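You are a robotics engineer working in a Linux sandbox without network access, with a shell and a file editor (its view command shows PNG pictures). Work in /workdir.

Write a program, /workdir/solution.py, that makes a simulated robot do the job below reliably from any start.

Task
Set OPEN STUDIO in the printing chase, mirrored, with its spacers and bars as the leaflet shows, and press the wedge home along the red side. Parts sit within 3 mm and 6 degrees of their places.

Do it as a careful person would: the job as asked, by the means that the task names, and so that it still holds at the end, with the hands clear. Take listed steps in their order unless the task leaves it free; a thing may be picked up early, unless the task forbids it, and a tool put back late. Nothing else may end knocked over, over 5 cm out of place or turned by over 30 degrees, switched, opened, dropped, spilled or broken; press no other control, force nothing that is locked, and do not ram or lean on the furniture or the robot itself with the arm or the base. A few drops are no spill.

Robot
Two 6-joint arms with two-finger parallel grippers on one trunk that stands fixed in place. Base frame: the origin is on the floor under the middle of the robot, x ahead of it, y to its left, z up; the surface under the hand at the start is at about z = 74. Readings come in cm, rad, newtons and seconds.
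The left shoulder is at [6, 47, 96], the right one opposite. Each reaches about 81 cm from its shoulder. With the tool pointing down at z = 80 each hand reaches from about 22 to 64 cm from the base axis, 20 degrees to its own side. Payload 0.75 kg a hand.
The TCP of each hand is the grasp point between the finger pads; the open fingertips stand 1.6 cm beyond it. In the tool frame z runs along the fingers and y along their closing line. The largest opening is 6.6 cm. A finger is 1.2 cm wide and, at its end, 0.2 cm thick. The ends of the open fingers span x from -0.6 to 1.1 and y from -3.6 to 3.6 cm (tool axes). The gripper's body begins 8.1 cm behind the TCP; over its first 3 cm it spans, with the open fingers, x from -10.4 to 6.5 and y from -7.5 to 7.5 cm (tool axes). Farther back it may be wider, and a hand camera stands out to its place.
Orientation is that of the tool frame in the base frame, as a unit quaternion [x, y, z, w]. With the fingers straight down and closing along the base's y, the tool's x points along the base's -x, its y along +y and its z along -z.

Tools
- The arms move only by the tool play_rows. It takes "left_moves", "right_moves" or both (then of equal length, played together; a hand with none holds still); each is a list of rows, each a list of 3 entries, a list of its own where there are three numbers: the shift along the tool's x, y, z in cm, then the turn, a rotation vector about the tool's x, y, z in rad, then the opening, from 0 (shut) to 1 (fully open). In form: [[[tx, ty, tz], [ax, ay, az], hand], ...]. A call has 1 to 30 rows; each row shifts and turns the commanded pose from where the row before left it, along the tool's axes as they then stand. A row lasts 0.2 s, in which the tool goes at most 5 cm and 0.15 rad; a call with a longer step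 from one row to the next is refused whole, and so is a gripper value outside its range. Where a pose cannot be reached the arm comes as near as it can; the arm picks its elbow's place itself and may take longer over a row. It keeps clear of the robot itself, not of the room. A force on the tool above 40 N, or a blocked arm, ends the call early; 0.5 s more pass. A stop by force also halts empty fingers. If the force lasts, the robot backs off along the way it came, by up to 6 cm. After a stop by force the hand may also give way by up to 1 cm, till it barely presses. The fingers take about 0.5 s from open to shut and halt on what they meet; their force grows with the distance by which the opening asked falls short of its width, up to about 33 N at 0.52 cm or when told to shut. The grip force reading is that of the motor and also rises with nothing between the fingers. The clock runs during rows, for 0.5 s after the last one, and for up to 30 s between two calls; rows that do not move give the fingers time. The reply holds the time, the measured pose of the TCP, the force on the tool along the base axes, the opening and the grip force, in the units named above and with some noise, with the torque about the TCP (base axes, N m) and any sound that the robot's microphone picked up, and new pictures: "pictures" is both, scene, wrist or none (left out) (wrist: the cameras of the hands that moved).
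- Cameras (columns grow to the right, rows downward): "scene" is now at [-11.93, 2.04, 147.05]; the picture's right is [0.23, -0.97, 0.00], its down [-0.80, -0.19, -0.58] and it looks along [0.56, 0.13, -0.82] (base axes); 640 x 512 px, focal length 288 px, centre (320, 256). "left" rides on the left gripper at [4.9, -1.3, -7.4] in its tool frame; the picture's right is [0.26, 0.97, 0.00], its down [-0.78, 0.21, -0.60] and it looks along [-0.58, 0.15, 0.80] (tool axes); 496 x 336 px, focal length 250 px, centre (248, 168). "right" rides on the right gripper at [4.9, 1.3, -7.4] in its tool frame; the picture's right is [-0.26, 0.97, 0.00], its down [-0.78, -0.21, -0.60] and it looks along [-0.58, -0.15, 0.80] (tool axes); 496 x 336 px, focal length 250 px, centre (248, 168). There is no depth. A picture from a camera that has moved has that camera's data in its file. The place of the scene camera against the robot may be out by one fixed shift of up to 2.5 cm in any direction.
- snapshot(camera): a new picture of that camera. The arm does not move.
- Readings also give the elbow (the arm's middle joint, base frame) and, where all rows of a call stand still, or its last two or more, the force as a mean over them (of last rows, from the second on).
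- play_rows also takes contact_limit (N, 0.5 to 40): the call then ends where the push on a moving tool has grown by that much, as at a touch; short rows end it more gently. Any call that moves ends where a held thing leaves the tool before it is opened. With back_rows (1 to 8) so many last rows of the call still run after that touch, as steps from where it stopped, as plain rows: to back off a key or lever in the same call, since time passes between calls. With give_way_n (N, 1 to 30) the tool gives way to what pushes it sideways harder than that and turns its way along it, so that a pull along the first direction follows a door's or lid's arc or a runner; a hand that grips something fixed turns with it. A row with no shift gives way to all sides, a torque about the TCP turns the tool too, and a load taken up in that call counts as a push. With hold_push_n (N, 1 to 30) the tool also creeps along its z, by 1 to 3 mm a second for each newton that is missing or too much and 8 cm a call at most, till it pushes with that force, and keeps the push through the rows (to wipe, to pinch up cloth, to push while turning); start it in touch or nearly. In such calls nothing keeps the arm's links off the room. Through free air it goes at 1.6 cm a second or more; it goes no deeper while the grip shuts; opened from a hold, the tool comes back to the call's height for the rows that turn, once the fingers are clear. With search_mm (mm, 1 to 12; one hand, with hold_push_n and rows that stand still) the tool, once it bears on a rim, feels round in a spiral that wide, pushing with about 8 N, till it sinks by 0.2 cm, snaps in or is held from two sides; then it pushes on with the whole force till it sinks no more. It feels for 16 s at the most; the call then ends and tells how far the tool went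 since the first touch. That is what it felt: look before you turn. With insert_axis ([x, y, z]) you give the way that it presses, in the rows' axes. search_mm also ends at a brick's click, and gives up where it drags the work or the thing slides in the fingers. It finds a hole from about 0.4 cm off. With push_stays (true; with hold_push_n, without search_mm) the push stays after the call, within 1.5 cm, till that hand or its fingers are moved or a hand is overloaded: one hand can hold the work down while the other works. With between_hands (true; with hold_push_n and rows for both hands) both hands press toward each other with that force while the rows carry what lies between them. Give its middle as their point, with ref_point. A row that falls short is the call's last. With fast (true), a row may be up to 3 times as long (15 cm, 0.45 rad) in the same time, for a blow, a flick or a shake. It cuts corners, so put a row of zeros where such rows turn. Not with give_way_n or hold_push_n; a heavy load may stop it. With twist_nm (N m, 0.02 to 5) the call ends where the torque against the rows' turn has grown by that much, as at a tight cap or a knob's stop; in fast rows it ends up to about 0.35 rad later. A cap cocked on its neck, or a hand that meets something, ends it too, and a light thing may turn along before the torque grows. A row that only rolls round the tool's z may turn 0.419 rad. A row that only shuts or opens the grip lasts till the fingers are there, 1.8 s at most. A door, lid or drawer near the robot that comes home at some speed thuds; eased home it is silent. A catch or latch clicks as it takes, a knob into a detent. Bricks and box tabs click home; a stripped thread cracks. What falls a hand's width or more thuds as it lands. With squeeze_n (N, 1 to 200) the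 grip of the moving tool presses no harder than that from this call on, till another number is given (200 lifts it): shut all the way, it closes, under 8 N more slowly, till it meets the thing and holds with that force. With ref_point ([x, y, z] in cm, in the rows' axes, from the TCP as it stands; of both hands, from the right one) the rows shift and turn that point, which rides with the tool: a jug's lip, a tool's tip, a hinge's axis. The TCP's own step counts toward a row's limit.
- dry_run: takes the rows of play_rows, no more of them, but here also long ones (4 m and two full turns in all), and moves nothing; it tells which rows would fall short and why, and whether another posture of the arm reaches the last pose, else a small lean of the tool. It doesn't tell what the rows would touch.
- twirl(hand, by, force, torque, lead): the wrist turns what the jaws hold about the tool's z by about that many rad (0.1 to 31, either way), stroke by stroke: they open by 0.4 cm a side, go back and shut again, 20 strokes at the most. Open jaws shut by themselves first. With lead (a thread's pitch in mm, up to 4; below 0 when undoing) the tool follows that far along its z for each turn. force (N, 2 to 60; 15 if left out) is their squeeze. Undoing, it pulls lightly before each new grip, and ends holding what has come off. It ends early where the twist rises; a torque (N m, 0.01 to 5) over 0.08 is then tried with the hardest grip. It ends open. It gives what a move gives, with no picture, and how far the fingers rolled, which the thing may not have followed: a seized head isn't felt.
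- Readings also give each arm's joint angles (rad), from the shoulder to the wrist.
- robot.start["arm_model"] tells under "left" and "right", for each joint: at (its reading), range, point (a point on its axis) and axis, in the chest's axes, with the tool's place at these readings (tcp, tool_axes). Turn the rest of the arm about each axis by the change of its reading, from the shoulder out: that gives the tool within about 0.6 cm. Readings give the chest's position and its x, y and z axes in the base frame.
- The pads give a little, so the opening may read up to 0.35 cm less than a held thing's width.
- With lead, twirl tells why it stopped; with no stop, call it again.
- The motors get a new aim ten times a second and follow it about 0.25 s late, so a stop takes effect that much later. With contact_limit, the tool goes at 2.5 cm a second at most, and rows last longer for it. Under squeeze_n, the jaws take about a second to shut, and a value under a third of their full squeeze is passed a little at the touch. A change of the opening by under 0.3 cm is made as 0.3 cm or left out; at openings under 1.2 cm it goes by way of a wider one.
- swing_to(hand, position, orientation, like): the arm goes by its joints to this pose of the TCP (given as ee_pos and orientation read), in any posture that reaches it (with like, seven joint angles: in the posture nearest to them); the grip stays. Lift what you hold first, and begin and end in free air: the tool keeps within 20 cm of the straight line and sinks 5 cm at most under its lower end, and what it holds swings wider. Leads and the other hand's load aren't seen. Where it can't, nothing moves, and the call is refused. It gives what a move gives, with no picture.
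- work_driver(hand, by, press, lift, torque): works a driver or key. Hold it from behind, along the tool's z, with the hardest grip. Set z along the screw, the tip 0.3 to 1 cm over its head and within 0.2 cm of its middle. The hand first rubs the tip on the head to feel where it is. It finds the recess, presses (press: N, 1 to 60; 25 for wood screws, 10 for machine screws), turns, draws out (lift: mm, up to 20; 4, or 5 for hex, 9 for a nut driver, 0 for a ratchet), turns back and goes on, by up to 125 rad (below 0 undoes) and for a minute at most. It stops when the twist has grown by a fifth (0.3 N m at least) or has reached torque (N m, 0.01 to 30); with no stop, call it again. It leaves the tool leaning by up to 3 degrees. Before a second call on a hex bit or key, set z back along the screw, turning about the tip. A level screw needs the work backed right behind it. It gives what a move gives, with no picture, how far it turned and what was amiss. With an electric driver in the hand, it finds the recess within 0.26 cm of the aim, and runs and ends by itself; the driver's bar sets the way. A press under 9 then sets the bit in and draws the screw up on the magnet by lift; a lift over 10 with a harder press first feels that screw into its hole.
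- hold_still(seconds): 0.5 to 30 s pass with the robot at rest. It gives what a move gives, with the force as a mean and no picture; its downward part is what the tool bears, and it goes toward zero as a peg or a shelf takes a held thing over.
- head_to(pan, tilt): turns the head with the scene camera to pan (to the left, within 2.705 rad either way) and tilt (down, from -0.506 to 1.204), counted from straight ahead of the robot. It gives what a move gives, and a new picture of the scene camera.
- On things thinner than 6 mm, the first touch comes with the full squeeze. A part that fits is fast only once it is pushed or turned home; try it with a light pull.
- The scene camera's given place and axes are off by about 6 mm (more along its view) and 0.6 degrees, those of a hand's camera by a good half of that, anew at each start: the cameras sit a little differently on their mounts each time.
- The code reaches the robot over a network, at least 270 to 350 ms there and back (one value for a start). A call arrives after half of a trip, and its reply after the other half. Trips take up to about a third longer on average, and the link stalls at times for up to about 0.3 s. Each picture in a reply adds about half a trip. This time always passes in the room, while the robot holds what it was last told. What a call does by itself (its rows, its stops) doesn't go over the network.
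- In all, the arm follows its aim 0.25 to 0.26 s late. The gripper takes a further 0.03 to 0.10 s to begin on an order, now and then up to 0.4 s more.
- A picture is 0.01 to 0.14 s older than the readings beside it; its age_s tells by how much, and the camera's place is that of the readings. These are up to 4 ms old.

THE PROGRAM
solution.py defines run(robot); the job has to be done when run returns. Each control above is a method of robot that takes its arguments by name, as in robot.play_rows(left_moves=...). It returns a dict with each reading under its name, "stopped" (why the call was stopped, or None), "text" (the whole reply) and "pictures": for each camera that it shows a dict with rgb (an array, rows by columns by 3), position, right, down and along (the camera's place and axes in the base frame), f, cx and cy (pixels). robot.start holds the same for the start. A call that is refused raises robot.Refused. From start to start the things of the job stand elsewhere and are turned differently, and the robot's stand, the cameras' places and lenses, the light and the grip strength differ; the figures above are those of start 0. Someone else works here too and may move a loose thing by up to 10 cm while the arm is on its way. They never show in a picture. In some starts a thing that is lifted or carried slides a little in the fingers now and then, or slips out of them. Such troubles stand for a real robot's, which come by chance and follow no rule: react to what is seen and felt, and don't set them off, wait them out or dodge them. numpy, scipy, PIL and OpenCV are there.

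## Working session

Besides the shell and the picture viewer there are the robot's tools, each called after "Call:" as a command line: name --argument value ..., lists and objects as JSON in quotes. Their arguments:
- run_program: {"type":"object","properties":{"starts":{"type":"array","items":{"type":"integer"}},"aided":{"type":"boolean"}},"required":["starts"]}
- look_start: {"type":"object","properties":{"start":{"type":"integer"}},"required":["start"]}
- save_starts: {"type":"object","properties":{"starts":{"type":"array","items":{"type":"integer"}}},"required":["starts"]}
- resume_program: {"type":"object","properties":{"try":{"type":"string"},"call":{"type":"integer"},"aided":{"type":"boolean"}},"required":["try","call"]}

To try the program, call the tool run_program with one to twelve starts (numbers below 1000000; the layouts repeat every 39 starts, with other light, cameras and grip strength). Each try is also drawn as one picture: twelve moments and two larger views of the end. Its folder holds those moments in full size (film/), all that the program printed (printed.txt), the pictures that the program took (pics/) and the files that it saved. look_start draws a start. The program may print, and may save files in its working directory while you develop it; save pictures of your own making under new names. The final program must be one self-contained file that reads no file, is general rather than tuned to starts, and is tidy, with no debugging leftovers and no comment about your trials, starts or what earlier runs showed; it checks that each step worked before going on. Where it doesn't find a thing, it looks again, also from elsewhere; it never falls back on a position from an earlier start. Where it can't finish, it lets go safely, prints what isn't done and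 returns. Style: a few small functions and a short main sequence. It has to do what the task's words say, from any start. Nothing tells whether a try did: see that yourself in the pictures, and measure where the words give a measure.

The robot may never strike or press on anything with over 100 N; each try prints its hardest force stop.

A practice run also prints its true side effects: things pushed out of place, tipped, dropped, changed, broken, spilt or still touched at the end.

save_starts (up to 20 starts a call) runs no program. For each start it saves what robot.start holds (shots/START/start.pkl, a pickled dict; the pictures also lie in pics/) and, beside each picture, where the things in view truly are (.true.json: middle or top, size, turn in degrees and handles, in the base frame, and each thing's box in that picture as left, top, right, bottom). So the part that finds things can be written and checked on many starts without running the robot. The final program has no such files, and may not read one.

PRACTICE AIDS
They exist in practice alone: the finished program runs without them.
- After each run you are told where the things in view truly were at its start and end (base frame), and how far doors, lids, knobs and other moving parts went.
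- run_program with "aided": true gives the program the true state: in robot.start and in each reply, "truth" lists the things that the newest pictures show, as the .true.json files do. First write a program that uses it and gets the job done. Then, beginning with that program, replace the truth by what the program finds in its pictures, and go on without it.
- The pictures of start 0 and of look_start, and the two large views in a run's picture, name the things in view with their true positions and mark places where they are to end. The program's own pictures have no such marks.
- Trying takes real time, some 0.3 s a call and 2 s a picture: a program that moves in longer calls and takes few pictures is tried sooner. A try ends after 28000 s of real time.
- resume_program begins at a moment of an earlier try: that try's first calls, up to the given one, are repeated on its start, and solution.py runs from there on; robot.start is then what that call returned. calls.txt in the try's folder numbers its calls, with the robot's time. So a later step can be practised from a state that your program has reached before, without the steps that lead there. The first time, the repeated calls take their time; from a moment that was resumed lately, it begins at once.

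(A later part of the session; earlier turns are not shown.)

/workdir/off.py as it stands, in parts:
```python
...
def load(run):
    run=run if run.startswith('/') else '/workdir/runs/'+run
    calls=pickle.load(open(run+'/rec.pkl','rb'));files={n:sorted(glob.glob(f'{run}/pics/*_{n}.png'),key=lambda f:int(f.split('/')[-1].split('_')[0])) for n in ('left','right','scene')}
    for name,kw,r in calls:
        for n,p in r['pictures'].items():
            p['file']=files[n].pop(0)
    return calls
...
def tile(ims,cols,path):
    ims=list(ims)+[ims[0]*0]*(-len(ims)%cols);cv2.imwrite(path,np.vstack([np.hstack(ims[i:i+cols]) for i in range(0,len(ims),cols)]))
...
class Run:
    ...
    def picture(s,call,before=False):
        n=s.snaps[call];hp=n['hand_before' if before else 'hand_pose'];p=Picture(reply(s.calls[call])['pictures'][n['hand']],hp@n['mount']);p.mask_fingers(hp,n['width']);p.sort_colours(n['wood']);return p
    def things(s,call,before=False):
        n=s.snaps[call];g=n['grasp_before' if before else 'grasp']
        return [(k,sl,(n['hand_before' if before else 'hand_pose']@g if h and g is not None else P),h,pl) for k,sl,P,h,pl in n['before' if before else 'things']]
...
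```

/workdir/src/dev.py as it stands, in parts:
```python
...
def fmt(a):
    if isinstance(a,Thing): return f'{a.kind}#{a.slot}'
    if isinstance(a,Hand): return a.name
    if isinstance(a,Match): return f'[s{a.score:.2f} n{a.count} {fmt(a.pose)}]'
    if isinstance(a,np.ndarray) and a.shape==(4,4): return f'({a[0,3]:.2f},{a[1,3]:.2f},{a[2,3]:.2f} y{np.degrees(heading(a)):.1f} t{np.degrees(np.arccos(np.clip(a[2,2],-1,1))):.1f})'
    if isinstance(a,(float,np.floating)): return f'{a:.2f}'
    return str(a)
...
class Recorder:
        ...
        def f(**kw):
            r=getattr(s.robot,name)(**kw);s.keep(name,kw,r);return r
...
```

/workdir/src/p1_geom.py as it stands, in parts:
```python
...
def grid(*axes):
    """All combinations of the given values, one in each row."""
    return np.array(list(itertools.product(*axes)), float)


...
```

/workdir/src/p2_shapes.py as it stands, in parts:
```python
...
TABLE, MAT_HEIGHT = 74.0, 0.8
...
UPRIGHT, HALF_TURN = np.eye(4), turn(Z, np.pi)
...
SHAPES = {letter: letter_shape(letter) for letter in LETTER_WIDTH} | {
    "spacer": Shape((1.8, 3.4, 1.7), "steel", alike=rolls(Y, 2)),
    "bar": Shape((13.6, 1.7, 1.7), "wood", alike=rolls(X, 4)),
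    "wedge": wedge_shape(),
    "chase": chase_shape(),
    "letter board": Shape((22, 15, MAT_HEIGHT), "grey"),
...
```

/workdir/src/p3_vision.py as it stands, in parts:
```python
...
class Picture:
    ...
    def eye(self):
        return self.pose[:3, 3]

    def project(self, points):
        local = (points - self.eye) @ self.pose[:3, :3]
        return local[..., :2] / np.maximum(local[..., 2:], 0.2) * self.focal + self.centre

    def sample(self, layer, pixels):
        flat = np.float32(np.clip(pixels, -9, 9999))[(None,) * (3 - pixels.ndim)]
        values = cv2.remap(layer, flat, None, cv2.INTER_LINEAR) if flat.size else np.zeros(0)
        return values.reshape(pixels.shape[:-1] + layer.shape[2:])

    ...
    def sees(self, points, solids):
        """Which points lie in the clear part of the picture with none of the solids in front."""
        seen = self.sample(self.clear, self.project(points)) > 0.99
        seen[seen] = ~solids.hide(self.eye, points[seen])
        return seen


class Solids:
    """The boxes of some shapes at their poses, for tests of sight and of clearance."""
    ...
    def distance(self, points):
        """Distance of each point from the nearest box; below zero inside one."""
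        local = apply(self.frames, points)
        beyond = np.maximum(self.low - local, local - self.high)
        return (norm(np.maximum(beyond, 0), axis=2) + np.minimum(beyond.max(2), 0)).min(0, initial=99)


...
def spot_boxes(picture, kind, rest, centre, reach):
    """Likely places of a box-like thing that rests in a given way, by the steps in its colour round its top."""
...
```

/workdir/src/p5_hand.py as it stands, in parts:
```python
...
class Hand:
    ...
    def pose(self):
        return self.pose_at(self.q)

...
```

View /workdir/v/a.png

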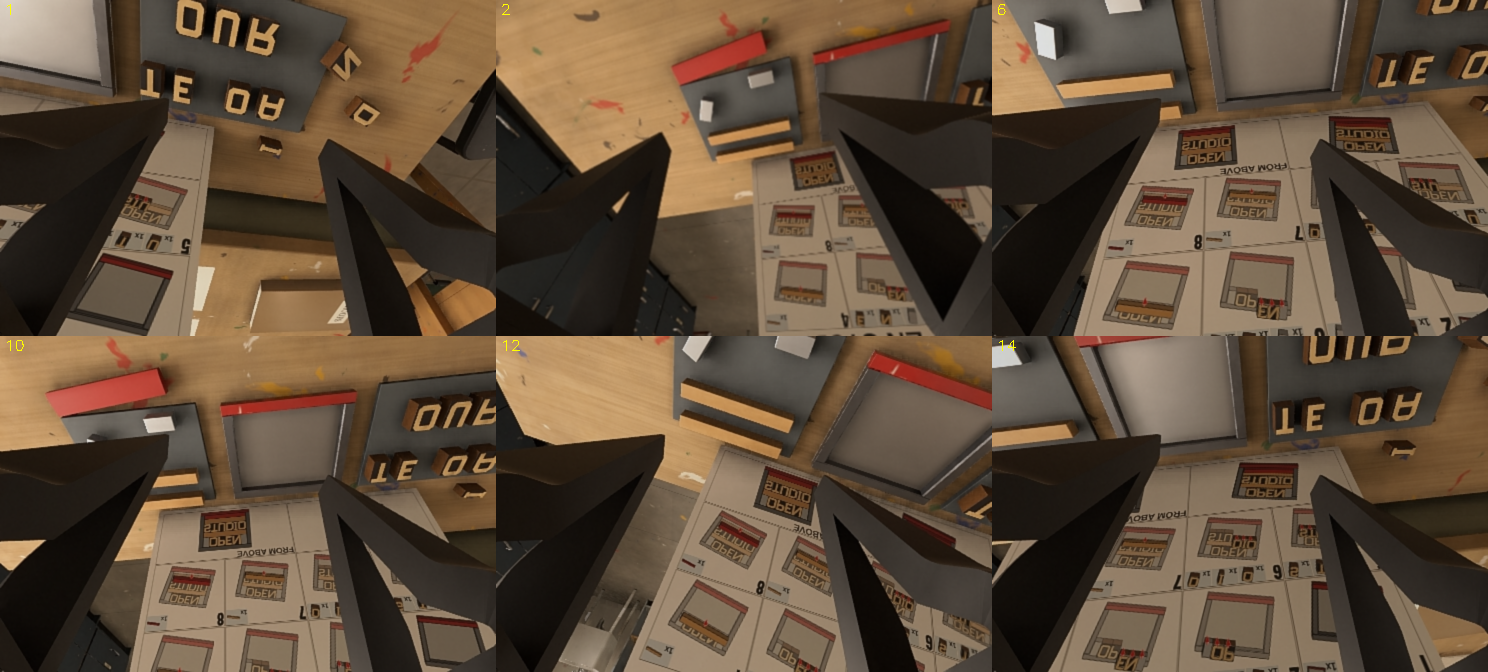

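```bash
cd /workdir && cat src/p5_hand.py
```

```text
# ---------------------------------------------------------------- a hand: soft joints, a camera and a gripper

BIAS = rad([0, 0.53, 0, 0, 0, 0])                       # command less reading of each joint at rest
SAG = rad([0, 1.5, 0.87, 0.83, 0.6, 0])                 # how that grows with the joint's load
FRICTION = rad([0.25, 0.25, 0.48, 0.15, 0.14, 0.35])    # and how much more it is in the way that the joint moved
LOAD_FRICTION = rad([0, 0.53, 0, 0, 0, 0])
STIFFNESS = np.array([68, 110, 150, 60, 130, 20]) * 100  # N cm a rad
ROBOT_BODY = Shape((1, 1, 1), "dark", boxes=[((-30, -70, 0), (18.5, 70, 84.7)), ((-9, 35, 0), (13.5, 59, 103)),
                                             ((-9, -59, 0), (13.5, -35, 103))])


class Hand:
    def __init__(self, world, name):
        self.robot, self.world, self.name, self.side = world.robot, world, name, SIDES[name]
        self.cells = slice(0, 28) if name == "left" else slice(28, 56)
        self.read(self.robot.start)
        self.bias, self.last_view, self.opening = BIAS, self.q, OPENING
        self.command = self.q + self.lag(self.q, 0)
        self.mounts, self.shades = [], []   # what the first pictures told of the camera's place and the table's colour
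        self.mount = (shift(4.85, 1.285 * self.side, -7.385) @ turn(Z, rad(-165.18 * self.side))
                      @ turn(Y, rad(36.63)) @ turn(Z, -np.pi / 2))
        self.nominal_mount = self.mount
        self.held = self.grasp = None       # the thing in the fingers and its pose in the hand's frame
        self.held_width, self.out = 0, True     # out: not parked
        self.oriented = False               # whether its camera has seen the chase

    def read(self, reply):
        self.q, self.width = np.delete(reply[self.name + "_joint angles"], 2), reply[self.name + "_width"]
        self.reply = reply
        for sound in re.findall("snap|click|pop", reply.get("heard", "")):
            self.world.snapped = sound != "pop"
        note("!heard" if "heard" in reply else "", reply.get("heard"))

    # The true pose differs from the read one by joint offsets, sag, and twists at the base and the tool.

    def error_frames(self):
        errors = self.world.errors[self.cells]
        base = nudged(shift(shoulder(self.side)), errors[10:16]) @ shift(-shoulder(self.side))
        return base, nudged(np.eye(4), errors[16:22] + errors[22:])

    def loads(self, q):
        """Lever of a weight at the tool about each of the four middle joints, in half metres."""
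        frames = joint_frames(self.side, q)
        moments = [np.cross(frames[j][..., :3, :3] @ joint_axes(self.side)[j],
                            frames[-1][..., :3, 3] - frames[j][..., :3, 3])[..., 2] for j in range(1, 5)]
        return np.stack(moments, -1) / 50

    def joint_errors(self, q):
        errors = self.world.errors[self.cells]
        return errors[:6] + (self.loads(q) * errors[6:10]) @ np.eye(6)[1:5]

    def pose_at(self, q):
        base, tool = self.error_frames()
        return base @ forward(self.side, q + self.joint_errors(q)) @ tool

    def joints_for(self, pose):
        base, tool = self.error_frames()
        q = inverse(self.side, inv(base) @ pose @ inv(tool))
        return q - self.joint_errors(q - self.joint_errors(q))

    def error_slopes(self):
        pose, joints = self.pose, jacobian(self.side, self.q + self.joint_errors(self.q))
        axes = np.kron(np.eye(2), pose[:3, :3])
        return np.c_[joints, joints[:, 1:5] * self.loads(self.q), lever(pose[:3, 3] - shoulder(self.side)), axes, axes]

    @property
    def pose(self):
        return self.pose_at(self.q)

    @property
    def other(self):
        return self.world.hands[self.name == "left"]

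    def reaches(self, poses):
        return within_range(self.joints_for(poses))

    # Moving

    def lag(self, q, ways):
        """How far the joints stay behind their command when they come to q in the given ways (+1 or -1)."""
        loads = self.loads(q) @ np.eye(6)[1:5]
        return self.bias + loads * SAG + ways * (FRICTION + np.abs(loads) * LOAD_FRICTION)

    def play(self, commands, **options):
        """Send joint commands as rows of tool steps; False if the robot ended the call early."""
        stations = [self.command]
        for command in commands:
            count = int(np.abs(command - stations[-1]).sum() / 0.135) + 2
            stations += list(np.linspace(stations[-1], command, count)[1:])
        stations = np.array(stations)
        poses = forward(self.side, stations)
        steps = [twist_between(np.eye(4), inv(a) @ b) for a, b in zip(poses, poses[1:])]
        rows = [[step[:3].tolist(), step[3:].tolist(), self.opening / OPENING] for step in steps]
        for first in range(0, len(rows), 30):
            self.read(self.robot.play_rows(**{self.name + "_moves": rows[first:first + 30]}, **options))
            if self.held:
                self.held.pose = self.pose @ self.grasp
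            unreached = re.search(r"out of reach.*?row (\d+)", self.reply["text"])
            if unreached or self.reply["stopped"]:
                note("!cut short", self.reply["stopped"], [(k, v) for k, v in self.reply.items() if "reach" in k])
                self.command = self.q if self.reply["stopped"] else stations[first + int(unreached[1]) - 1]
                return False
        self.command = commands[-1]
        return True

    def drive(self, path, learn=True, friction=1):
        """Take the joints through a path, commanding ahead by their lag and learning from the miss."""
        ways = np.sign(np.round(np.diff(np.vstack([self.q, path]), axis=0), 6))
        leads = self.lag(path, ways * friction)
        commands = np.vstack([self.q + leads[0], path + leads])
        gap = int(np.abs(commands[0] - self.command).sum() / 0.07) + 1
        if not self.play(np.vstack([np.linspace(self.command, commands[0], gap + 1)[1:], commands[1:]])):
            raise Trouble(f"the {self.name} arm was stopped: {self.reply['stopped'] or 'out of reach'}")
        if learn:
            self.bias = self.bias + 0.25 * np.clip(path[-1] - self.q, -0.012, 0.012) * np.abs(ways[-1])

    def line(self, target, stride=0.7, learn=True):
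        """Move the hand straight to a nearby pose."""
        start = self.pose
        twist = twist_between(start, target)
        count = int(max(norm(twist[:3]) / stride, norm(twist[3:]) / 0.05)) + 1
        path = self.joints_for(nudged(start, np.linspace(0, 1, count + 1)[1:, None] * twist))
        if not within_range(path, 0.04 + np.abs(self.q - np.clip(self.q, JOINT_MIN, JOINT_MAX))).all():
            raise Trouble(f"the {self.name} arm cannot reach along its way")
        self.drive(path, learn)

    def settle(self, target, tolerance=0.1):
        """Go to a pose, then trim it with as few joints as will do, since each one that moves adds scatter."""
        scale, error, friction, bias = np.array([1, 1, 1, 5, 5, 5]), np.zeros(6), 1, self.bias
        self.line(target)
        for _ in range(5):
            before, error = error, twist_between(self.pose, target) * scale
            friction *= 0.5 if error @ before < 0 else 1        # an overshoot shows that there is less
            if norm(error[:3]) > 1.1 or (norm(error[:3]) < tolerance and norm(error[3:]) < 2 * tolerance):
                break
            slopes = self.error_slopes()[:, :6] * scale[:, None] * grid(*[(0, 1)] * 6)[1:, None]
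            steps = np.linalg.pinv(slopes) @ error
            costs = norm((slopes @ steps[..., None])[..., 0] - error, axis=1) ** 2 + (slopes ** 2).sum((1, 2)) * 4e-6
            self.drive(self.q + steps[costs.argmin()][None], friction=friction)
        note("settled", norm(self.pose[:3, 3] - target[:3, 3]))
        if norm(self.pose[:3, 3] - target[:3, 3]) > 0.35:
            self.bias = bias        # misses in contact tell nothing of the lag
            raise Trouble(f"the {self.name} hand has met something")

    def bear(self, pose, force, friction=0):
        """Command a pose and, beyond it, what the joints give when the tool exerts a force (N) there."""
        q = self.joints_for(pose)
        command = q + self.lag(q, friction * np.sign(q - self.q)) + force @ jacobian(self.side, q)[:3] / STIFFNESS
        return self.play(np.linspace(self.command, command, 5)[1:])

    def shove(self, target, down=0):
        """Go on level to a pose in steps, with as much force as the friction needs and a given force downward."""
        start, way, force = self.pose, twist_between(self.pose, target), np.zeros(3)
        for share in (*np.linspace(0, 1, int(norm(way[:3])) + 2)[1:], 1, 1, 1, 1):
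            goal = nudged(start, way * share)
            moved = self.bear(goal, force - down * Z, 0.7)
            miss = (goal - self.pose)[:3, 3] * (1, 1, 0)
            force = np.clip(force + 1.6 * miss, -24, 24)
            note("shove", force, (goal - self.pose)[:3, 3], self.reply[self.name + "_wrist_force"])
            if not moved or norm(miss) > 3.5 or (share == 1 and norm(miss) < 0.5):
                break

    def ease(self, offset):
        """Take the force off what the hand presses on, by a step too short to carry anything away."""
        self.drive(self.joints_for(shift(offset) @ self.pose)[None], learn=False)

    def set_opening(self, opening, **options):
        before, self.opening = self.opening, float(np.clip(opening, 0, OPENING))
        if self.opening != before:
            self.play(np.array([self.command] * 2), **options)

    def rise(self, height, way=Z):
        """Back off by up to this much, as far as the arm reaches."""
        for target in shift(np.outer(np.linspace(height, 0.5, 4), way)) @ self.pose:
            if within_range(self.joints_for(target), 0.03):
                return self.line(target, stride=1.2, learn=False)

    # Holding

    def take(self, thing, width, squeeze=200):
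        """Shut the fingers on a thing, which lines itself up between them."""
        opening, tips = self.opening, shift(TIP_MIDDLE, 0, TIP)
        self.set_opening(0, squeeze_n=squeeze)
        note("take", thing, width, self.width, inv(self.pose) @ thing.pose)
        if not -0.55 < self.width - width < 0.3:
            self.set_opening(opening)
            thing.misses += 1
            raise Trouble(f"the fingers missed the {thing.kind}")
        grasp = inv(self.pose) @ thing.pose
        across = grasp[:3, np.abs(grasp[1, :3]).argmax()]
        self.grasp = tips @ turn(np.cross(across * np.sign(across[1]), Y)) @ inv(tips) @ grasp
        self.grasp[1, 3] = 0
        self.held, self.held_width = thing, self.width
        thing.held, thing.placed, thing.failures = True, False, []

    def release(self, more):
        """Open the fingers by so much more than the held thing's width."""
        thing, self.held = self.held, None
        self.set_opening(self.held_width + 0.2 + more)
        thing.held = self.other.held is thing
        if not thing.held:
            pose = levelled(thing.pose)
            pose[2, 3] = self.world.ground(thing.position) + thing.shape.height(pose)
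            self.world.reset(thing, pose, TUMBLED * 0.6)

    def fit_load(self, picture, grasp, deviations=(0.1, 0.04, 0.08, 0.015, 0.01, 0.02)):
        """The likeliest pose of the held thing, if it may have moved by so much about the fingertips."""
        pose, arm = self.pose @ grasp, grasp[:3, 3] - (TIP_MIDDLE, 0, TIP)
        root = np.kron(np.eye(2), self.pose[:3, :3]) @ lever(arm) * deviations
        starts = nudged(pose, grid(np.linspace(-1.5, 1.5, 7), (0,), (0,), (0,), (-1.5, 0, 1.5), (0,)) @ root.T)
        matches = [fit(picture, self.held.shape, pose, root @ root.T, search=start is None, start=start)
                   for start in (None, *starts)]
        moves = [norm(inv(root) @ twist_between(pose, match.pose)) for match in matches]
        return matches[np.argmax([match.score - 0.004 * move ** 2 for match, move in zip(matches, moves)])]

    def inspect_load(self, picture):
        """Measure how the held thing sits in the fingers; False if it does not show there."""
        match = self.fit_load(picture, self.grasp)
        if match.score < 0.8:
            slipped = self.fit_load(picture, self.grasp, (0.45, 0.04, 0.45, 0.05, 0.15, 0.03))
            match = slipped if slipped.score > match.score + 0.15 * (match.score > 0.68) else match
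        note("load", self.held, match, twist_between(self.grasp, inv(self.pose) @ match.pose))
        if match.score > 0.68:
            self.grasp, self.held.pose = inv(self.pose) @ match.pose, match.pose
        return match.score > 0.68

    # Keeping clear

    def balls(self, width, load=None):
        """The hand's balls, with points on the edges of a load (shape, pose in the hand)."""
        if load is None:
            return hand_balls(width)
        shape, grasp = load
        points = grid(*[np.linspace(-half, half, int(half * 1.6) + 2) for half in shape.half])
        return np.vstack([hand_balls(width), np.c_[apply(grasp, points), np.zeros(len(points))]])

    def clearance(self, poses, balls, without=()):
        """Least gap to the things, the table and the robot at each of the poses; the body counts as wider."""
        points = apply(poses, balls[:, :3])
        low, high = points.min((0, 1)) - 6, points.max((0, 1)) + 6
        near = [(shape, pose) for shape, pose in self.world.placed(self.held, *without)
                if ((pose[:3, 3] + shape.radius > low) & (pose[:3, 3] - shape.radius < high)).all()]
        if self.other.held and self.other.held not in without:
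            near.append((HAND, self.other.pose))
        gaps = Solids(near + [(ROBOT_BODY, UPRIGHT)]).distance(points.reshape(-1, 3)).reshape(points.shape[:2])
        return (np.minimum(gaps, points[..., 2] - TABLE) - balls[:, 3] - 0.3 * (balls[:, 3] > 0)).min(1)

    def joint_path(self, stations, stride):
        """Joint angles from station to station, in steps that move the tool by the stride at most."""
        path = []
        for a, b in zip(stations, stations[1:]):
            travel = norm(np.diff(forward(self.side, np.linspace(a, b, 5))[:, :3, 3], axis=0), axis=1).max() * 4
            path += list(np.linspace(a, b, int(max(travel / stride, np.abs(b - a).sum() / 0.13)) + 2)[1:])

    def travel(self, target):
        """Go to a pose by a way that is clear, staying as low as the things on the table allow."""
        balls = self.balls(round(max(self.width, self.opening), 1), self.held and (self.held.shape, self.grasp))
        ends, goal = np.array([self.pose, target]), self.joints_for(target)
        margins = np.minimum(self.clearance(ends, balls) - 0.15, 1.0)
        detours = grid((0, -4, -9, -15), (0, -6, 6), (0, 1.5, 3.5, 7, 12))
        for detour in sorted(detours, key=lambda detour: norm(detour * (1.5, 1.6, 1))):
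            stations = [self.q, *self.joints_for(shift(detour) @ ends)[:2 * detour.any()], goal]
            if not within_range(np.array(stations[1:]), 0.04).all():
                continue
            path = self.joint_path(stations, 2.2 if self.held else 3.2)
            poses = self.pose_at(path)
            needed = np.minimum(margins + 0.25 * norm(poses[:, None, :3, 3] - ends[:, :3, 3], axis=2), 1).min(1)
            if (self.clearance(poses, balls) > needed).all():
                return self.fly(path)
        raise NoWay(f"the {self.name} arm finds no clear way")

    def fly(self, path):
        """Drive through free air, where a wide miss means that the robot's command is not what it is taken for."""
        bias = self.bias
        self.drive(path)
        if norm(self.pose[:3, 3] - self.pose_at(path[-1])[:3, 3]) > 0.9:
            note("!resync", self.q - path[-1])
            self.command, self.bias = self.command + self.q - path[-1], bias
            self.drive(self.joint_path([self.q, path[-1]], 1))

    def park(self):
        if self.out:
            self.travel(shift(29, -41 * self.side, 98) @ DOWN)
            self.out = False

    def make_way(self):
        """Get the other hand out of this one's way."""
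        self.other.park()
        self.out = True

    # Seeing

    def calibrate(self, data):
        """Find where the camera sits from the open fingertips in its picture."""
        picture, about_eye = Picture(data, self.nominal_mount), lever(-self.nominal_mount[:3, 3])
        spread = about_eye @ np.diag([0.3, 0.3, 0.45, 0.003, 0.003, 0.003]) ** 2 @ about_eye.T
        match = fit(picture, FINGERTIPS, UPRIGHT, spread)
        if match.score > 0.8:
            self.mounts.append(twist_between(self.nominal_mount, inv(match.pose) @ self.nominal_mount))
            self.mount = nudged(self.nominal_mount, np.median(self.mounts, 0))

    def see(self):
        """Take a picture and bring the known things up to date with it."""
        self.read(self.robot.play_rows(**{self.name + "_moves": [[[0, 0, 0], [0, 0, 0], self.opening / OPENING]]},
                                       pictures="wrist"))
        data = self.reply["pictures"][self.name]
        return self.study(data)

    def study(self, data):
        """Check the load and track the known things in a camera's data; gives the picture."""
        if self.width > OPENING - 0.1 and len(self.mounts) < 3:
            self.calibrate(data)
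        self.world.drift(self, norm(self.q - self.last_view))
        self.last_view, picture = self.q, Picture(data, self.pose @ self.mount)
        picture.mask_fingers(self.pose, self.width)
        if len(self.shades) < 8:
            self.shades += picture.table_shades()
        picture.sort_colours(np.median(self.shades or [np.log([220, 180, 130])], 0))
        self.world.count += 1
        if self.held and self.inspect_load(picture):
            self.held.seen = self.world.count
        self.world.observe(self, picture)
        return picture

    def aim(self, point, distance, bearing):
        """A clear pose from which the camera sees a point, as nearly from the given direction as it can."""
        outward = np.cross(point - shoulder(self.side), Z)
        outward /= norm(outward)
        yaw, lean, roll = rad(grid(range(0, 360, 20), (-15, 0, 15, 30, 45), (-20, 0, 20))).T
        poses = turn(outward, lean) @ turn(np.cross(outward, Z), roll) @ turn(Z, yaw) @ DOWN
        sights = (poses @ self.mount)[:, :3, :3] @ (0, -0.22, 0.975)
        poses[:, :3, 3] = point - distance * sights - apply(poses, self.mount[:3, 3])
        joints, balls, solids = self.joints_for(poses), hand_balls(OPENING), Solids(
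            [(thing.shape, thing.pose) for thing in self.world.all("leaflet")])
        costs = norm(sights + bearing / norm(bearing), axis=1) + 0.08 * norm(joints - self.q, axis=1)
        for k in np.argsort(costs):
            if (within_range(joints[k]) and self.clearance(poses[k][None], balls)[0] > 2
                    and not solids.hide(point - distance * sights[k], point[None])[0]):
                return poses[k]
        return None
```

```bash
cd /workdir && cat src/p2_shapes.py | sed -n 1,185p | grep -n -i "chase\|board\|INNER\|FLOOR" ; cat > an80.py <<'E'
from off import *
r=Run('044_start101')
ims=[]
for c in (6,10,12,14,16,20,22):
    p=r.picture(c)
    old=best_apart
    S=[]
    def best_apart(spots,a,n): return old(spots,1.0,14)
    ray=p.pose[:3,:3]@(0,-.22,.975);aim=p.eye+ray*(75-p.eye[2])/ray[2]
    import off
    g=spot_boxes.__globals__;g['best_apart']=best_apart
    sp=spot_boxes(p,'chase',UPRIGHT,aim,26)
    g['best_apart']=old;best_apart=old
    print(c,np.round(aim,1),r.snaps[c]['wood'],[ (round(float(v),2),fmt(P)[:22]) for v,_,P in sp])
    ims.append(np.uint8(np.clip(p.colours['frame']*120,0,255)))
tile(ims,3,'v/a.png')
E
export OMP_NUM_THREADS=1; python3 an80.py
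```

```text
6:INNER, FLOOR, RIM = np.array([6.95, 5.95]), -0.45, 0.8      # the chase's well, from its middle
106:def chase_shape():
107:    """A floor and four walls, chamfered inside; the red wall is at -y."""
108:    (a, b), (c, d), chamfer = INNER + 1.2, INNER, 0.2
109:    lip, foot = loop_edges(rectangle(c, d)[::-1], RIM - chamfer), loop_edges(rectangle(c, d), FLOOR)
112:    boxes = [((-a, -b, -RIM), (a, b, FLOOR))]
138:    "chase": chase_shape(),
139:    "letter board": Shape((22, 15, MAT_HEIGHT), "grey"),
140:    "bar board": Shape((17, 15, MAT_HEIGHT), "grey"),
151:    """Corners of a finger's cross-section at a height over its tip; y counts from its inner face."""
152:    inner, outer = 0.092 * rise, 0.21 + 0.428 * min(rise, 6)
154:    return [(x, y, TIP - rise) for x in (back, front) for y in (inner, outer)]
6 [48.4  7.9 75. ] [4.97 4.79 4.54] [(0.49, '(35.04,-6.54,74.80 y90'), (0.41, '(39.11,-6.54,74.80 y90'), (0.38, '(33.97,-7.90,74.80 y0.'), (0.36, '(33.97,-5.52,74.80 y0.'), (0.33, '(40.47,13.16,74.80 y90'), (0.31, '(40.47,31.49,74.80 y90'), (0.31, '(45.88,31.12,74.80 y85'), (0.29, '(39.41,12.82,74.80 y0.'), (0.28, '(39.41,30.47,74.80 y0.'), (0.27, '(43.14,-5.18,74.80 y0.'), (0.26, '(38.39,-5.18,74.80 y0.'), (0.26, '(35.38,31.49,74.80 y90')]
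10 [39.4  8.  75. ] [5.02 4.88 4.67] [(0.53, '(36.39,-6.42,74.80 y95'), (0.49, '(37.70,-6.31,74.80 y5.'), (0.45, '(37.81,-5.09,74.80 y0.'), (0.43, '(37.81,-7.47,74.80 y0.'), (0.42, '(24.59,-8.48,74.80 y5.'), (0.39, '(25.62,-8.05,74.80 y95'), (0.33, '(36.83,-11.50,74.80 y9'), (0.31, '(27.97,-8.18,74.80 y5.'), (0.31, '(71.21,-10.38,74.80 y1'), (0.3, '(35.29,-6.10,74.80 y11'), (0.29, '(27.90,-9.54,74.80 y11'), (0.29, '(24.87,-6.83,74.80 y17'), (0.29, '(25.84,-9.18,74.80 y15'), (0.29, '(37.66,-17.56,74.80 y1')]
12 [48.8 -3.9 75. ] [5.04 4.91 4.67] [(0.37, '(39.78,-5.82,74.80 y90'), (0.32, '(35.02,-5.82,74.80 y90'), (0.29, '(38.71,-5.48,74.80 y0.'), (0.28, '(33.96,-5.14,74.80 y0.')]
14 [48.4 20.  75. ] [5.02 4.88 4.67] []
16 [55.4 -3.9 75. ] [5.04 4.91 4.67] [(0.27, '(46.76,26.86,74.80 y65')]
20 [39.5 -3.5 75. ] [5.02 4.88 4.67] [(0.56, '(37.95,-5.77,74.80 y0.'), (0.53, '(35.95,-5.77,74.80 y90'), (0.36, '(34.21,-5.77,74.80 y0.'), (0.35, '(24.67,-7.75,74.80 y5.'), (0.32, '(35.95,-11.20,74.80 y9'), (0.31, '(35.67,-6.87,74.80 y10'), (0.31, '(25.76,-8.00,74.80 y95'), (0.29, '(37.88,-9.19,74.80 y10'), (0.29, '(35.95,-1.69,74.80 y90'), (0.28, '(24.73,-6.25,74.80 y17'), (0.26, '(31.96,-10.70,74.80 y1'), (0.26, '(26.10,-8.98,74.80 y20')]
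22 [39.6 19.9 75. ] [5.02 4.88 4.67] [(0.39, '(38.22,-6.70,74.80 y10'), (0.37, '(24.84,-9.06,74.80 y10'), (0.35, '(37.14,-6.20,74.80 y10'), (0.33, '(40.11,12.62,74.80 y90'), (0.33, '(28.52,-6.06,74.80 y0.'), (0.31, '(26.22,-8.82,74.80 y10'), (0.31, '(24.74,-7.46,74.80 y5.'), (0.3, '(27.35,-10.87,74.80 y3'), (0.3, '(29.19,-8.29,74.80 y10'), (0.3, '(29.86,-7.01,74.80 y95'), (0.3, '(36.50,-3.19,74.80 y65'), (0.29, '(36.06,-4.36,74.80 y55'), (0.29, '(37.50,-3.74,74.80 y15'), (0.28, '(29.72,-9.62,74.80 y15')]
```

```bash
cd /workdir && ls runs | sed 's/_.*//' | uniq -c | tail -14 | tr '\n' ';'; cat > an81.py <<'E'
from off import *
import os
D={}
for d in sorted(glob.glob('runs/0[34]*')):
    n=os.path.basename(d)
    if not os.path.exists(d+'/snaps.pkl'): continue
    try: r=Run(n)
    except Exception as e: continue
    if r.calls[0][2]['clock']>1 or int(n[:3])<34: continue
    for h in ('left','right'):
        cs=[c for c in sorted(r.snaps) if r.snaps[c]['hand']==h]
        first=[];ref=[]
        for k,c in enumerate(cs[:22]):
            try: p=r.picture(c)
            except Exception: continue
            pts=grid(range(20,60),range(-40,52),(TABLE,))
            if k<10:
                s=p.sees(pts,Solids([]));first.append((pts[s].astype(np.float32),p.sample(p.log,p.project(pts[s]))))
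            last=r.snaps[sorted(r.snaps)[min(25,len(r.snaps)-1)]]
            th=[(SHAPES[k_],P) for k_,_,P,_,_ in r.things(c)]
            if len(th)>5:
                S=Solids(th);s=p.sees(pts,S)&(S.distance(pts)>1.5)&(pts[:,1]>-30)&(pts[:,0]<55)
                if s.sum()>50: ref.append(np.median(p.sample(p.log,p.project(pts[s])),0))
        D[n,h]=(first,np.median(ref,0) if ref else None)
pickle.dump(D,open('shades.pkl','wb'));print(len(D))
E
export OMP_NUM_THREADS=1; time python3 an81.py
```

```text
      1 031;      1 032;      1 033;      1 034;      1 035;     12 036;      1 037;      1 038;      1 039;     12 040;     12 041;     12 042;     12 043;     12 044;144
real	1m44.615s
user	1m35.557s
sys	0m5.629s
```

```bash
cd /workdir && grep -n '!' runs/044_start111/log.txt | cut -c1-220 | tail -30; awk '$1>=660' runs/044_start111/log.txt | grep -v "track\|absorb\|settled\|shove" | cut -c1-200 | tail -50
```

```text
2199: 751 !trouble the right arm finds no clear way 
2200: 751 !trouble the right arm finds no clear way 
2201: 751 !trouble the right arm finds no clear way 
2202: 751 !trouble the right arm finds no clear way 
2203: 751 !trouble the right arm finds no clear way 
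2204: 751 !trouble the right arm finds no clear way 
2205: 751 !trouble the right arm finds no clear way 
2206: 751 !trouble the right arm finds no clear way 
2207: 751 !trouble the right arm finds no clear way 
2208: 751 !trouble the right arm finds no clear way 
2209: 751 !trouble the right arm finds no clear way 
2210: 751 !trouble the right arm finds no clear way 
2211: 751 !trouble the right arm finds no clear way 
2212: 751 !trouble the right arm finds no clear way 
2213: 751 !trouble the right arm finds no clear way 
2214: 751 !trouble the right arm finds no clear way 
2215: 751 !failed Traceback (most recent call last):
2226: 751 !trouble the right arm finds no clear way 
2227: 751 !trouble the right arm finds no clear way 
2228: 751 !trouble the right arm finds no clear way 
2229: 751 !trouble the right arm finds no clear way 
2230: 751 !trouble the right arm finds no clear way 
2231: 751 !trouble the right arm finds no clear way 
2232: 751 !trouble the right arm finds no clear way 
2233: 751 !trouble the right arm finds no clear way 
2234: 751 !failed Traceback (most recent call last):
2245: 751 !trouble the right arm finds no clear way 
2246: 751 !trouble the right arm finds no clear way 
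2247: 751 !trouble the right arm finds no clear way 
2248: 751 !failed Traceback (most recent call last):
 751 !trouble the right arm finds no clear way 
 751 !trouble the right arm finds no clear way 
 751 !trouble the right arm finds no clear way 
 751 !trouble the right arm finds no clear way 
 751 !trouble the right arm finds no clear way 
 751 !trouble the right arm finds no clear way 
 751 !trouble the right arm finds no clear way 
 751 !trouble the right arm finds no clear way 
 751 !trouble the right arm finds no clear way 
 751 !failed Traceback (most recent call last):
  File "solution.py", line 2273, in run
    work(world)
    ~~~~^^^^^^^
  File "solution.py", line 2254, in fill_chase
    persist(f"set the {kind}, part {number + 1} of {len(layout())}", 24, set_part, world, number)
    ~~~~~~~^^^^^^^^^^^^^^^^^^^^^^^^^^^^^^^^^^^^^^^^^^^^^^^^^^^^^^^^^^^^^^^^^^^^^^^^^^^^^^^^^^^^^^
  File "solution.py", line 1962, in persist
    raise Trouble(f"could not {aim} ({cause})")
<run_path>.Trouble: could not set the wedge, part 15 of 15 (the right arm finds no clear way)
 751 !trouble the right arm finds no clear way 
 751 !trouble the right arm finds no clear way 
 751 !trouble the right arm finds no clear way 
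 751 !trouble the right arm finds no clear way 
 751 !trouble the right arm finds no clear way 
 751 !trouble the right arm finds no clear way 
 751 !trouble the right arm finds no clear way 
 751 !trouble the right arm finds no clear way 
 751 !failed Traceback (most recent call last):
  File "solution.py", line 2273, in run
    work(world)
    ~~~~^^^^^^^
  File "solution.py", line 2260, in return_chase
    persist("push the chase back", 8, push_chase, world)
    ~~~~~~~^^^^^^^^^^^^^^^^^^^^^^^^^^^^^^^^^^^^^^^^^^^^^
  File "solution.py", line 1962, in persist
    raise Trouble(f"could not {aim} ({cause})")
<run_path>.Trouble: could not push the chase back (the right arm finds no clear way)
 751 !trouble the right arm finds no clear way 
 751 !trouble the right arm finds no clear way 
 751 !trouble the right arm finds no clear way 
 751 !failed Traceback (most recent call last):
  File "solution.py", line 2273, in run
    work(world)
    ~~~~^^^^^^^
  File "solution.py", line 2266, in clear_hands
    persist("move the hands clear", 3, withdraw_arms, world)
    ~~~~~~~^^^^^^^^^^^^^^^^^^^^^^^^^^^^^^^^^^^^^^^^^^^^^^^^^
  File "solution.py", line 1962, in persist
    raise Trouble(f"could not {aim} ({cause})")
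<run_path>.Trouble: could not move the hands clear (the right arm finds no clear way)
```

```bash
cd /workdir && cat > an82.py <<'E'
import pickle,numpy as np
D=pickle.load(open('shades.pkl','rb'))
def cur(first,xl=30,xh=58):
    out=[];acc=[]
    for pts,sh in first:
        m=(pts[:,0]>=xl)&(pts[:,0]<xh)&(pts[:,1]>=-36)&(pts[:,1]<46);s=sh[m]
        if len(s)>=200 and len(acc)<8:
            r,g,b=s.T;w=(r-b>.3)&(r-g<.45)&(r>np.median(r))
            if w.sum()>50: acc.append(np.median(s[w],0))
        out.append(np.median(acc or [np.log([220,180,130])],0))
    return np.array(out)
def pooled(first,xl,xh,q,band,br):
    out=[];acc=np.zeros((0,3))
    for k,(pts,sh) in enumerate(first):
        m=(pts[:,0]>=xl)&(pts[:,0]<xh)&(pts[:,1]>=-36)&(pts[:,1]<46)
        if k<8: acc=np.vstack([acc,sh[m]])
        if len(acc)<100: out.append(np.log([220,180,130]));continue
        r,g,b=acc.T;ok=(r-g<.45)&(r>np.percentile(r,br));s=acc[ok];w=s[:,0]-s[:,2]
        out.append(np.median(s[w>np.percentile(w,q)-band],0))
    return np.array(out)
def rate(name,f):
    E=[];N=[]
    for key,(first,ref) in D.items():
        if ref is None: continue
        e=f(first)[2:]-ref;e=np.c_[e[:,0],e[:,0]-e[:,1],e[:,0]-e[:,2]];E.append(e[np.abs(e).argmax(0),range(3)]);N.append(key)
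    E=np.array(E);print(name,len(E),'med',np.round(np.median(E,0),2),'p95',np.round(np.percentile(abs(E),95,0),2),'min',np.round(E.min(0),2),'max',np.round(E.max(0),2),N[E[:,2].argmin()],N[abs(E[:,0]).argmax()])
rate('cur',cur);rate('cur 22-48',lambda f:cur(f,22,48))
for xl,xh in ((22,48),(24,50),(22,58)):
  for q,band in ((85,.1),(75,.1),(90,.15)):
    for br in (50,30):
        rate(f'pool {xl} {xh} {q} {band} {br}',lambda f:pooled(f,xl,xh,q,band,br))
print(np.round(np.percentile([[r[0],r[0]-r[1],r[0]-r[2]] for _,r in D.values() if r is not None],[0,5,50,95,100],0),2))
E
python3 an82.py; awk '$1>=700 && $1<=751' runs/044_start111/log.txt | grep -v "track\|absorb\|settled\|shove\|clear way" | cut -c1-200 | head -40
```

```text
cur 142 med [ 0.06 -0.01 -0.01] p95 [0.14 0.04 0.06] min [-0.22 -0.12 -0.33] max [0.15 0.02 0.05] ('040_start37', 'left') ('041_start37', 'left')
cur 22-48 142 med [ 0.07 -0.01 -0.01] p95 [0.14 0.03 0.04] min [-0.2  -0.08 -0.08] max [0.15 0.02 0.05] ('036_start17', 'right') ('041_start37', 'left')
pool 22 48 85 0.1 50 142 med [ 0.07 -0.01 -0.01] p95 [0.12 0.02 0.03] min [-0.13 -0.07 -0.07] max [0.14 0.02 0.03] ('036_start17', 'right') ('042_start16', 'right')
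pool 22 48 85 0.1 30 142 med [ 0.04 -0.   -0.01] p95 [0.1  0.02 0.03] min [-0.19 -0.07 -0.06] max [0.12 0.02 0.04] ('036_start17', 'right') ('041_start37', 'left')
pool 22 48 75 0.1 50 142 med [ 0.07 -0.01 -0.01] p95 [0.12 0.02 0.03] min [-0.13 -0.07 -0.07] max [0.14 0.02 0.03] ('036_start17', 'right') ('042_start16', 'right')
pool 22 48 75 0.1 30 142 med [ 0.04 -0.   -0.01] p95 [0.1  0.02 0.03] min [-0.17 -0.07 -0.06] max [0.12 0.02 0.04] ('036_start17', 'right') ('041_start37', 'left')
pool 22 48 90 0.15 50 142 med [ 0.07 -0.01 -0.01] p95 [0.12 0.02 0.03] min [-0.12 -0.07 -0.07] max [0.14 0.02 0.03] ('036_start17', 'right') ('042_start16', 'right')
pool 22 48 90 0.15 30 142 med [ 0.04 -0.   -0.01] p95 [0.1  0.02 0.03] min [-0.17 -0.07 -0.06] max [0.12 0.02 0.04] ('036_start17', 'right') ('041_start37', 'left')
pool 24 50 85 0.1 50 142 med [ 0.06 -0.01 -0.01] p95 [0.12 0.02 0.03] min [-0.14 -0.08 -0.07] max [0.14 0.02 0.04] ('036_start17', 'right') ('041_start37', 'left')
pool 24 50 85 0.1 30 142 med [ 0.03 -0.   -0.  ] p95 [0.1  0.02 0.03] min [-0.23 -0.07 -0.06] max [0.11 0.03 0.04] ('036_start17', 'right') ('041_start37', 'left')
pool 24 50 75 0.1 50 142 med [ 0.06 -0.01 -0.01] p95 [0.12 0.02 0.03] min [-0.13 -0.08 -0.07] max [0.14 0.02 0.03] ('036_start17', 'right') ('042_start16', 'right')
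pool 24 50 75 0.1 30 142 med [ 0.03 -0.   -0.  ] p95 [0.1  0.02 0.03] min [-0.22 -0.07 -0.06] max [0.11 0.02 0.04] ('036_start17', 'right') ('041_start37', 'left')
pool 24 50 90 0.15 50 142 med [ 0.06 -0.01 -0.01] p95 [0.12 0.02 0.03] min [-0.13 -0.08 -0.07] max [0.14 0.02 0.03] ('036_start17', 'right') ('042_start16', 'right')
pool 24 50 90 0.15 30 142 med [ 0.03 -0.   -0.01] p95 [0.1  0.02 0.03] min [-0.22 -0.07 -0.06] max [0.11 0.02 0.04] ('036_start17', 'right') ('041_start37', 'left')
pool 22 58 85 0.1 50 142 med [ 0.06 -0.   -0.  ] p95 [0.12 0.02 0.03] min [-0.2  -0.07 -0.07] max [0.14 0.03 0.04] ('036_start17', 'right') ('041_start37', 'left')
pool 22 58 85 0.1 30 142 med [ 0.03 -0.    0.  ] p95 [0.11 0.02 0.03] min [-0.3  -0.07 -0.06] max [0.12 0.03 0.04] ('036_start17', 'right') ('041_start37', 'left')
pool 22 58 75 0.1 50 142 med [ 0.06 -0.   -0.  ] p95 [0.12 0.02 0.03] min [-0.2  -0.07 -0.07] max [0.14 0.03 0.04] ('036_start17', 'right') ('041_start37', 'left')
pool 22 58 75 0.1 30 142 med [ 0.03 -0.    0.  ] p95 [0.11 0.02 0.03] min [-0.3  -0.07 -0.06] max [0.12 0.03 0.04] ('036_start17', 'right') ('041_start37', 'left')
pool 22 58 90 0.15 50 142 med [ 0.06 -0.01 -0.  ] p95 [0.12 0.02 0.03] min [-0.2  -0.07 -0.07] max [0.14 0.03 0.04] ('036_start17', 'right') ('041_start37', 'left')
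pool 22 58 90 0.15 30 142 med [ 0.03 -0.    0.  ] p95 [0.11 0.02 0.03] min [-0.3  -0.07 -0.06] max [0.12 0.03 0.04] ('036_start17', 'right') ('041_start37', 'left')
[[5.07 0.12 0.41]
 [5.17 0.19 0.49]
 [5.28 0.24 0.61]
 [5.42 0.3  0.7 ]
 [5.52 0.41 0.89]]
 702 take bar#16 1.70 1.59 (4.73,-0.05,2.34 y0.4 t172.3)
 705 load bar#16 [s0.97 n30 (32.97,-1.48,78.38 y86.1 t4.4)] [-0.08 -0.01  0.05  0.01 -0.    0.  ]
 712 pushed (0.25,-4.66,1.64 y-180.0 t5.6) [3.9, 6.5, -4.0]
 713 pushed (0.19,-4.57,0.88 y179.6 t0.1) [-4.3, -5.3, 2.0]
 714 eased (0.18,-4.68,0.83 y179.9 t0.5) [5.3, 7.7, -3.6]
 720 !examine bar#16 0.90 0.91 [-0.03  0.02  0.06  0.01  0.03  0.  ]
 720 !set bar#16 right 2.00 [ 0.1  -1.3   0.05 -0.    0.    0.  ] True true(0.1,-1.2,0.0 y1 t0) ch[38.0, -2.1]-95
 734 !pushed bar#16 [-0.06 -0.32 -0.    0.    0.    0.01] True true(-0.1,-0.2,0.0 y1 t0) ch[38.0, -2.1]-95
 734 !handover (40.81,-27.06,75.50 y86.0 t97.1) right 2.35 (-5.05,1.53,0.00 y7.5 t90.0) (28.00,-17.95,78.50 y-154.0 t35.0)
 742 take wedge#18 2.70 2.66 (4.77,0.02,2.16 y-0.5 t90.0)
 746 load wedge#18 [s0.72 n45 (27.98,-18.44,78.63 y-153.1 t36.6)] [ 0.23  0.1  -0.43  0.02  0.03  0.02]
 746 !foot 0.72 0.67
 746 !taking (27.98,-18.44,78.63 y-153.1 t36.6) left 1.13 (0.14,0.00,2.07 y180.0 t172.5)
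 749 !trouble no room for the fingers beside the wedge 
 751 !failed Traceback (most recent call last):
 751 !failed Traceback (most recent call last):
 751 !failed Traceback (most recent call last):
```

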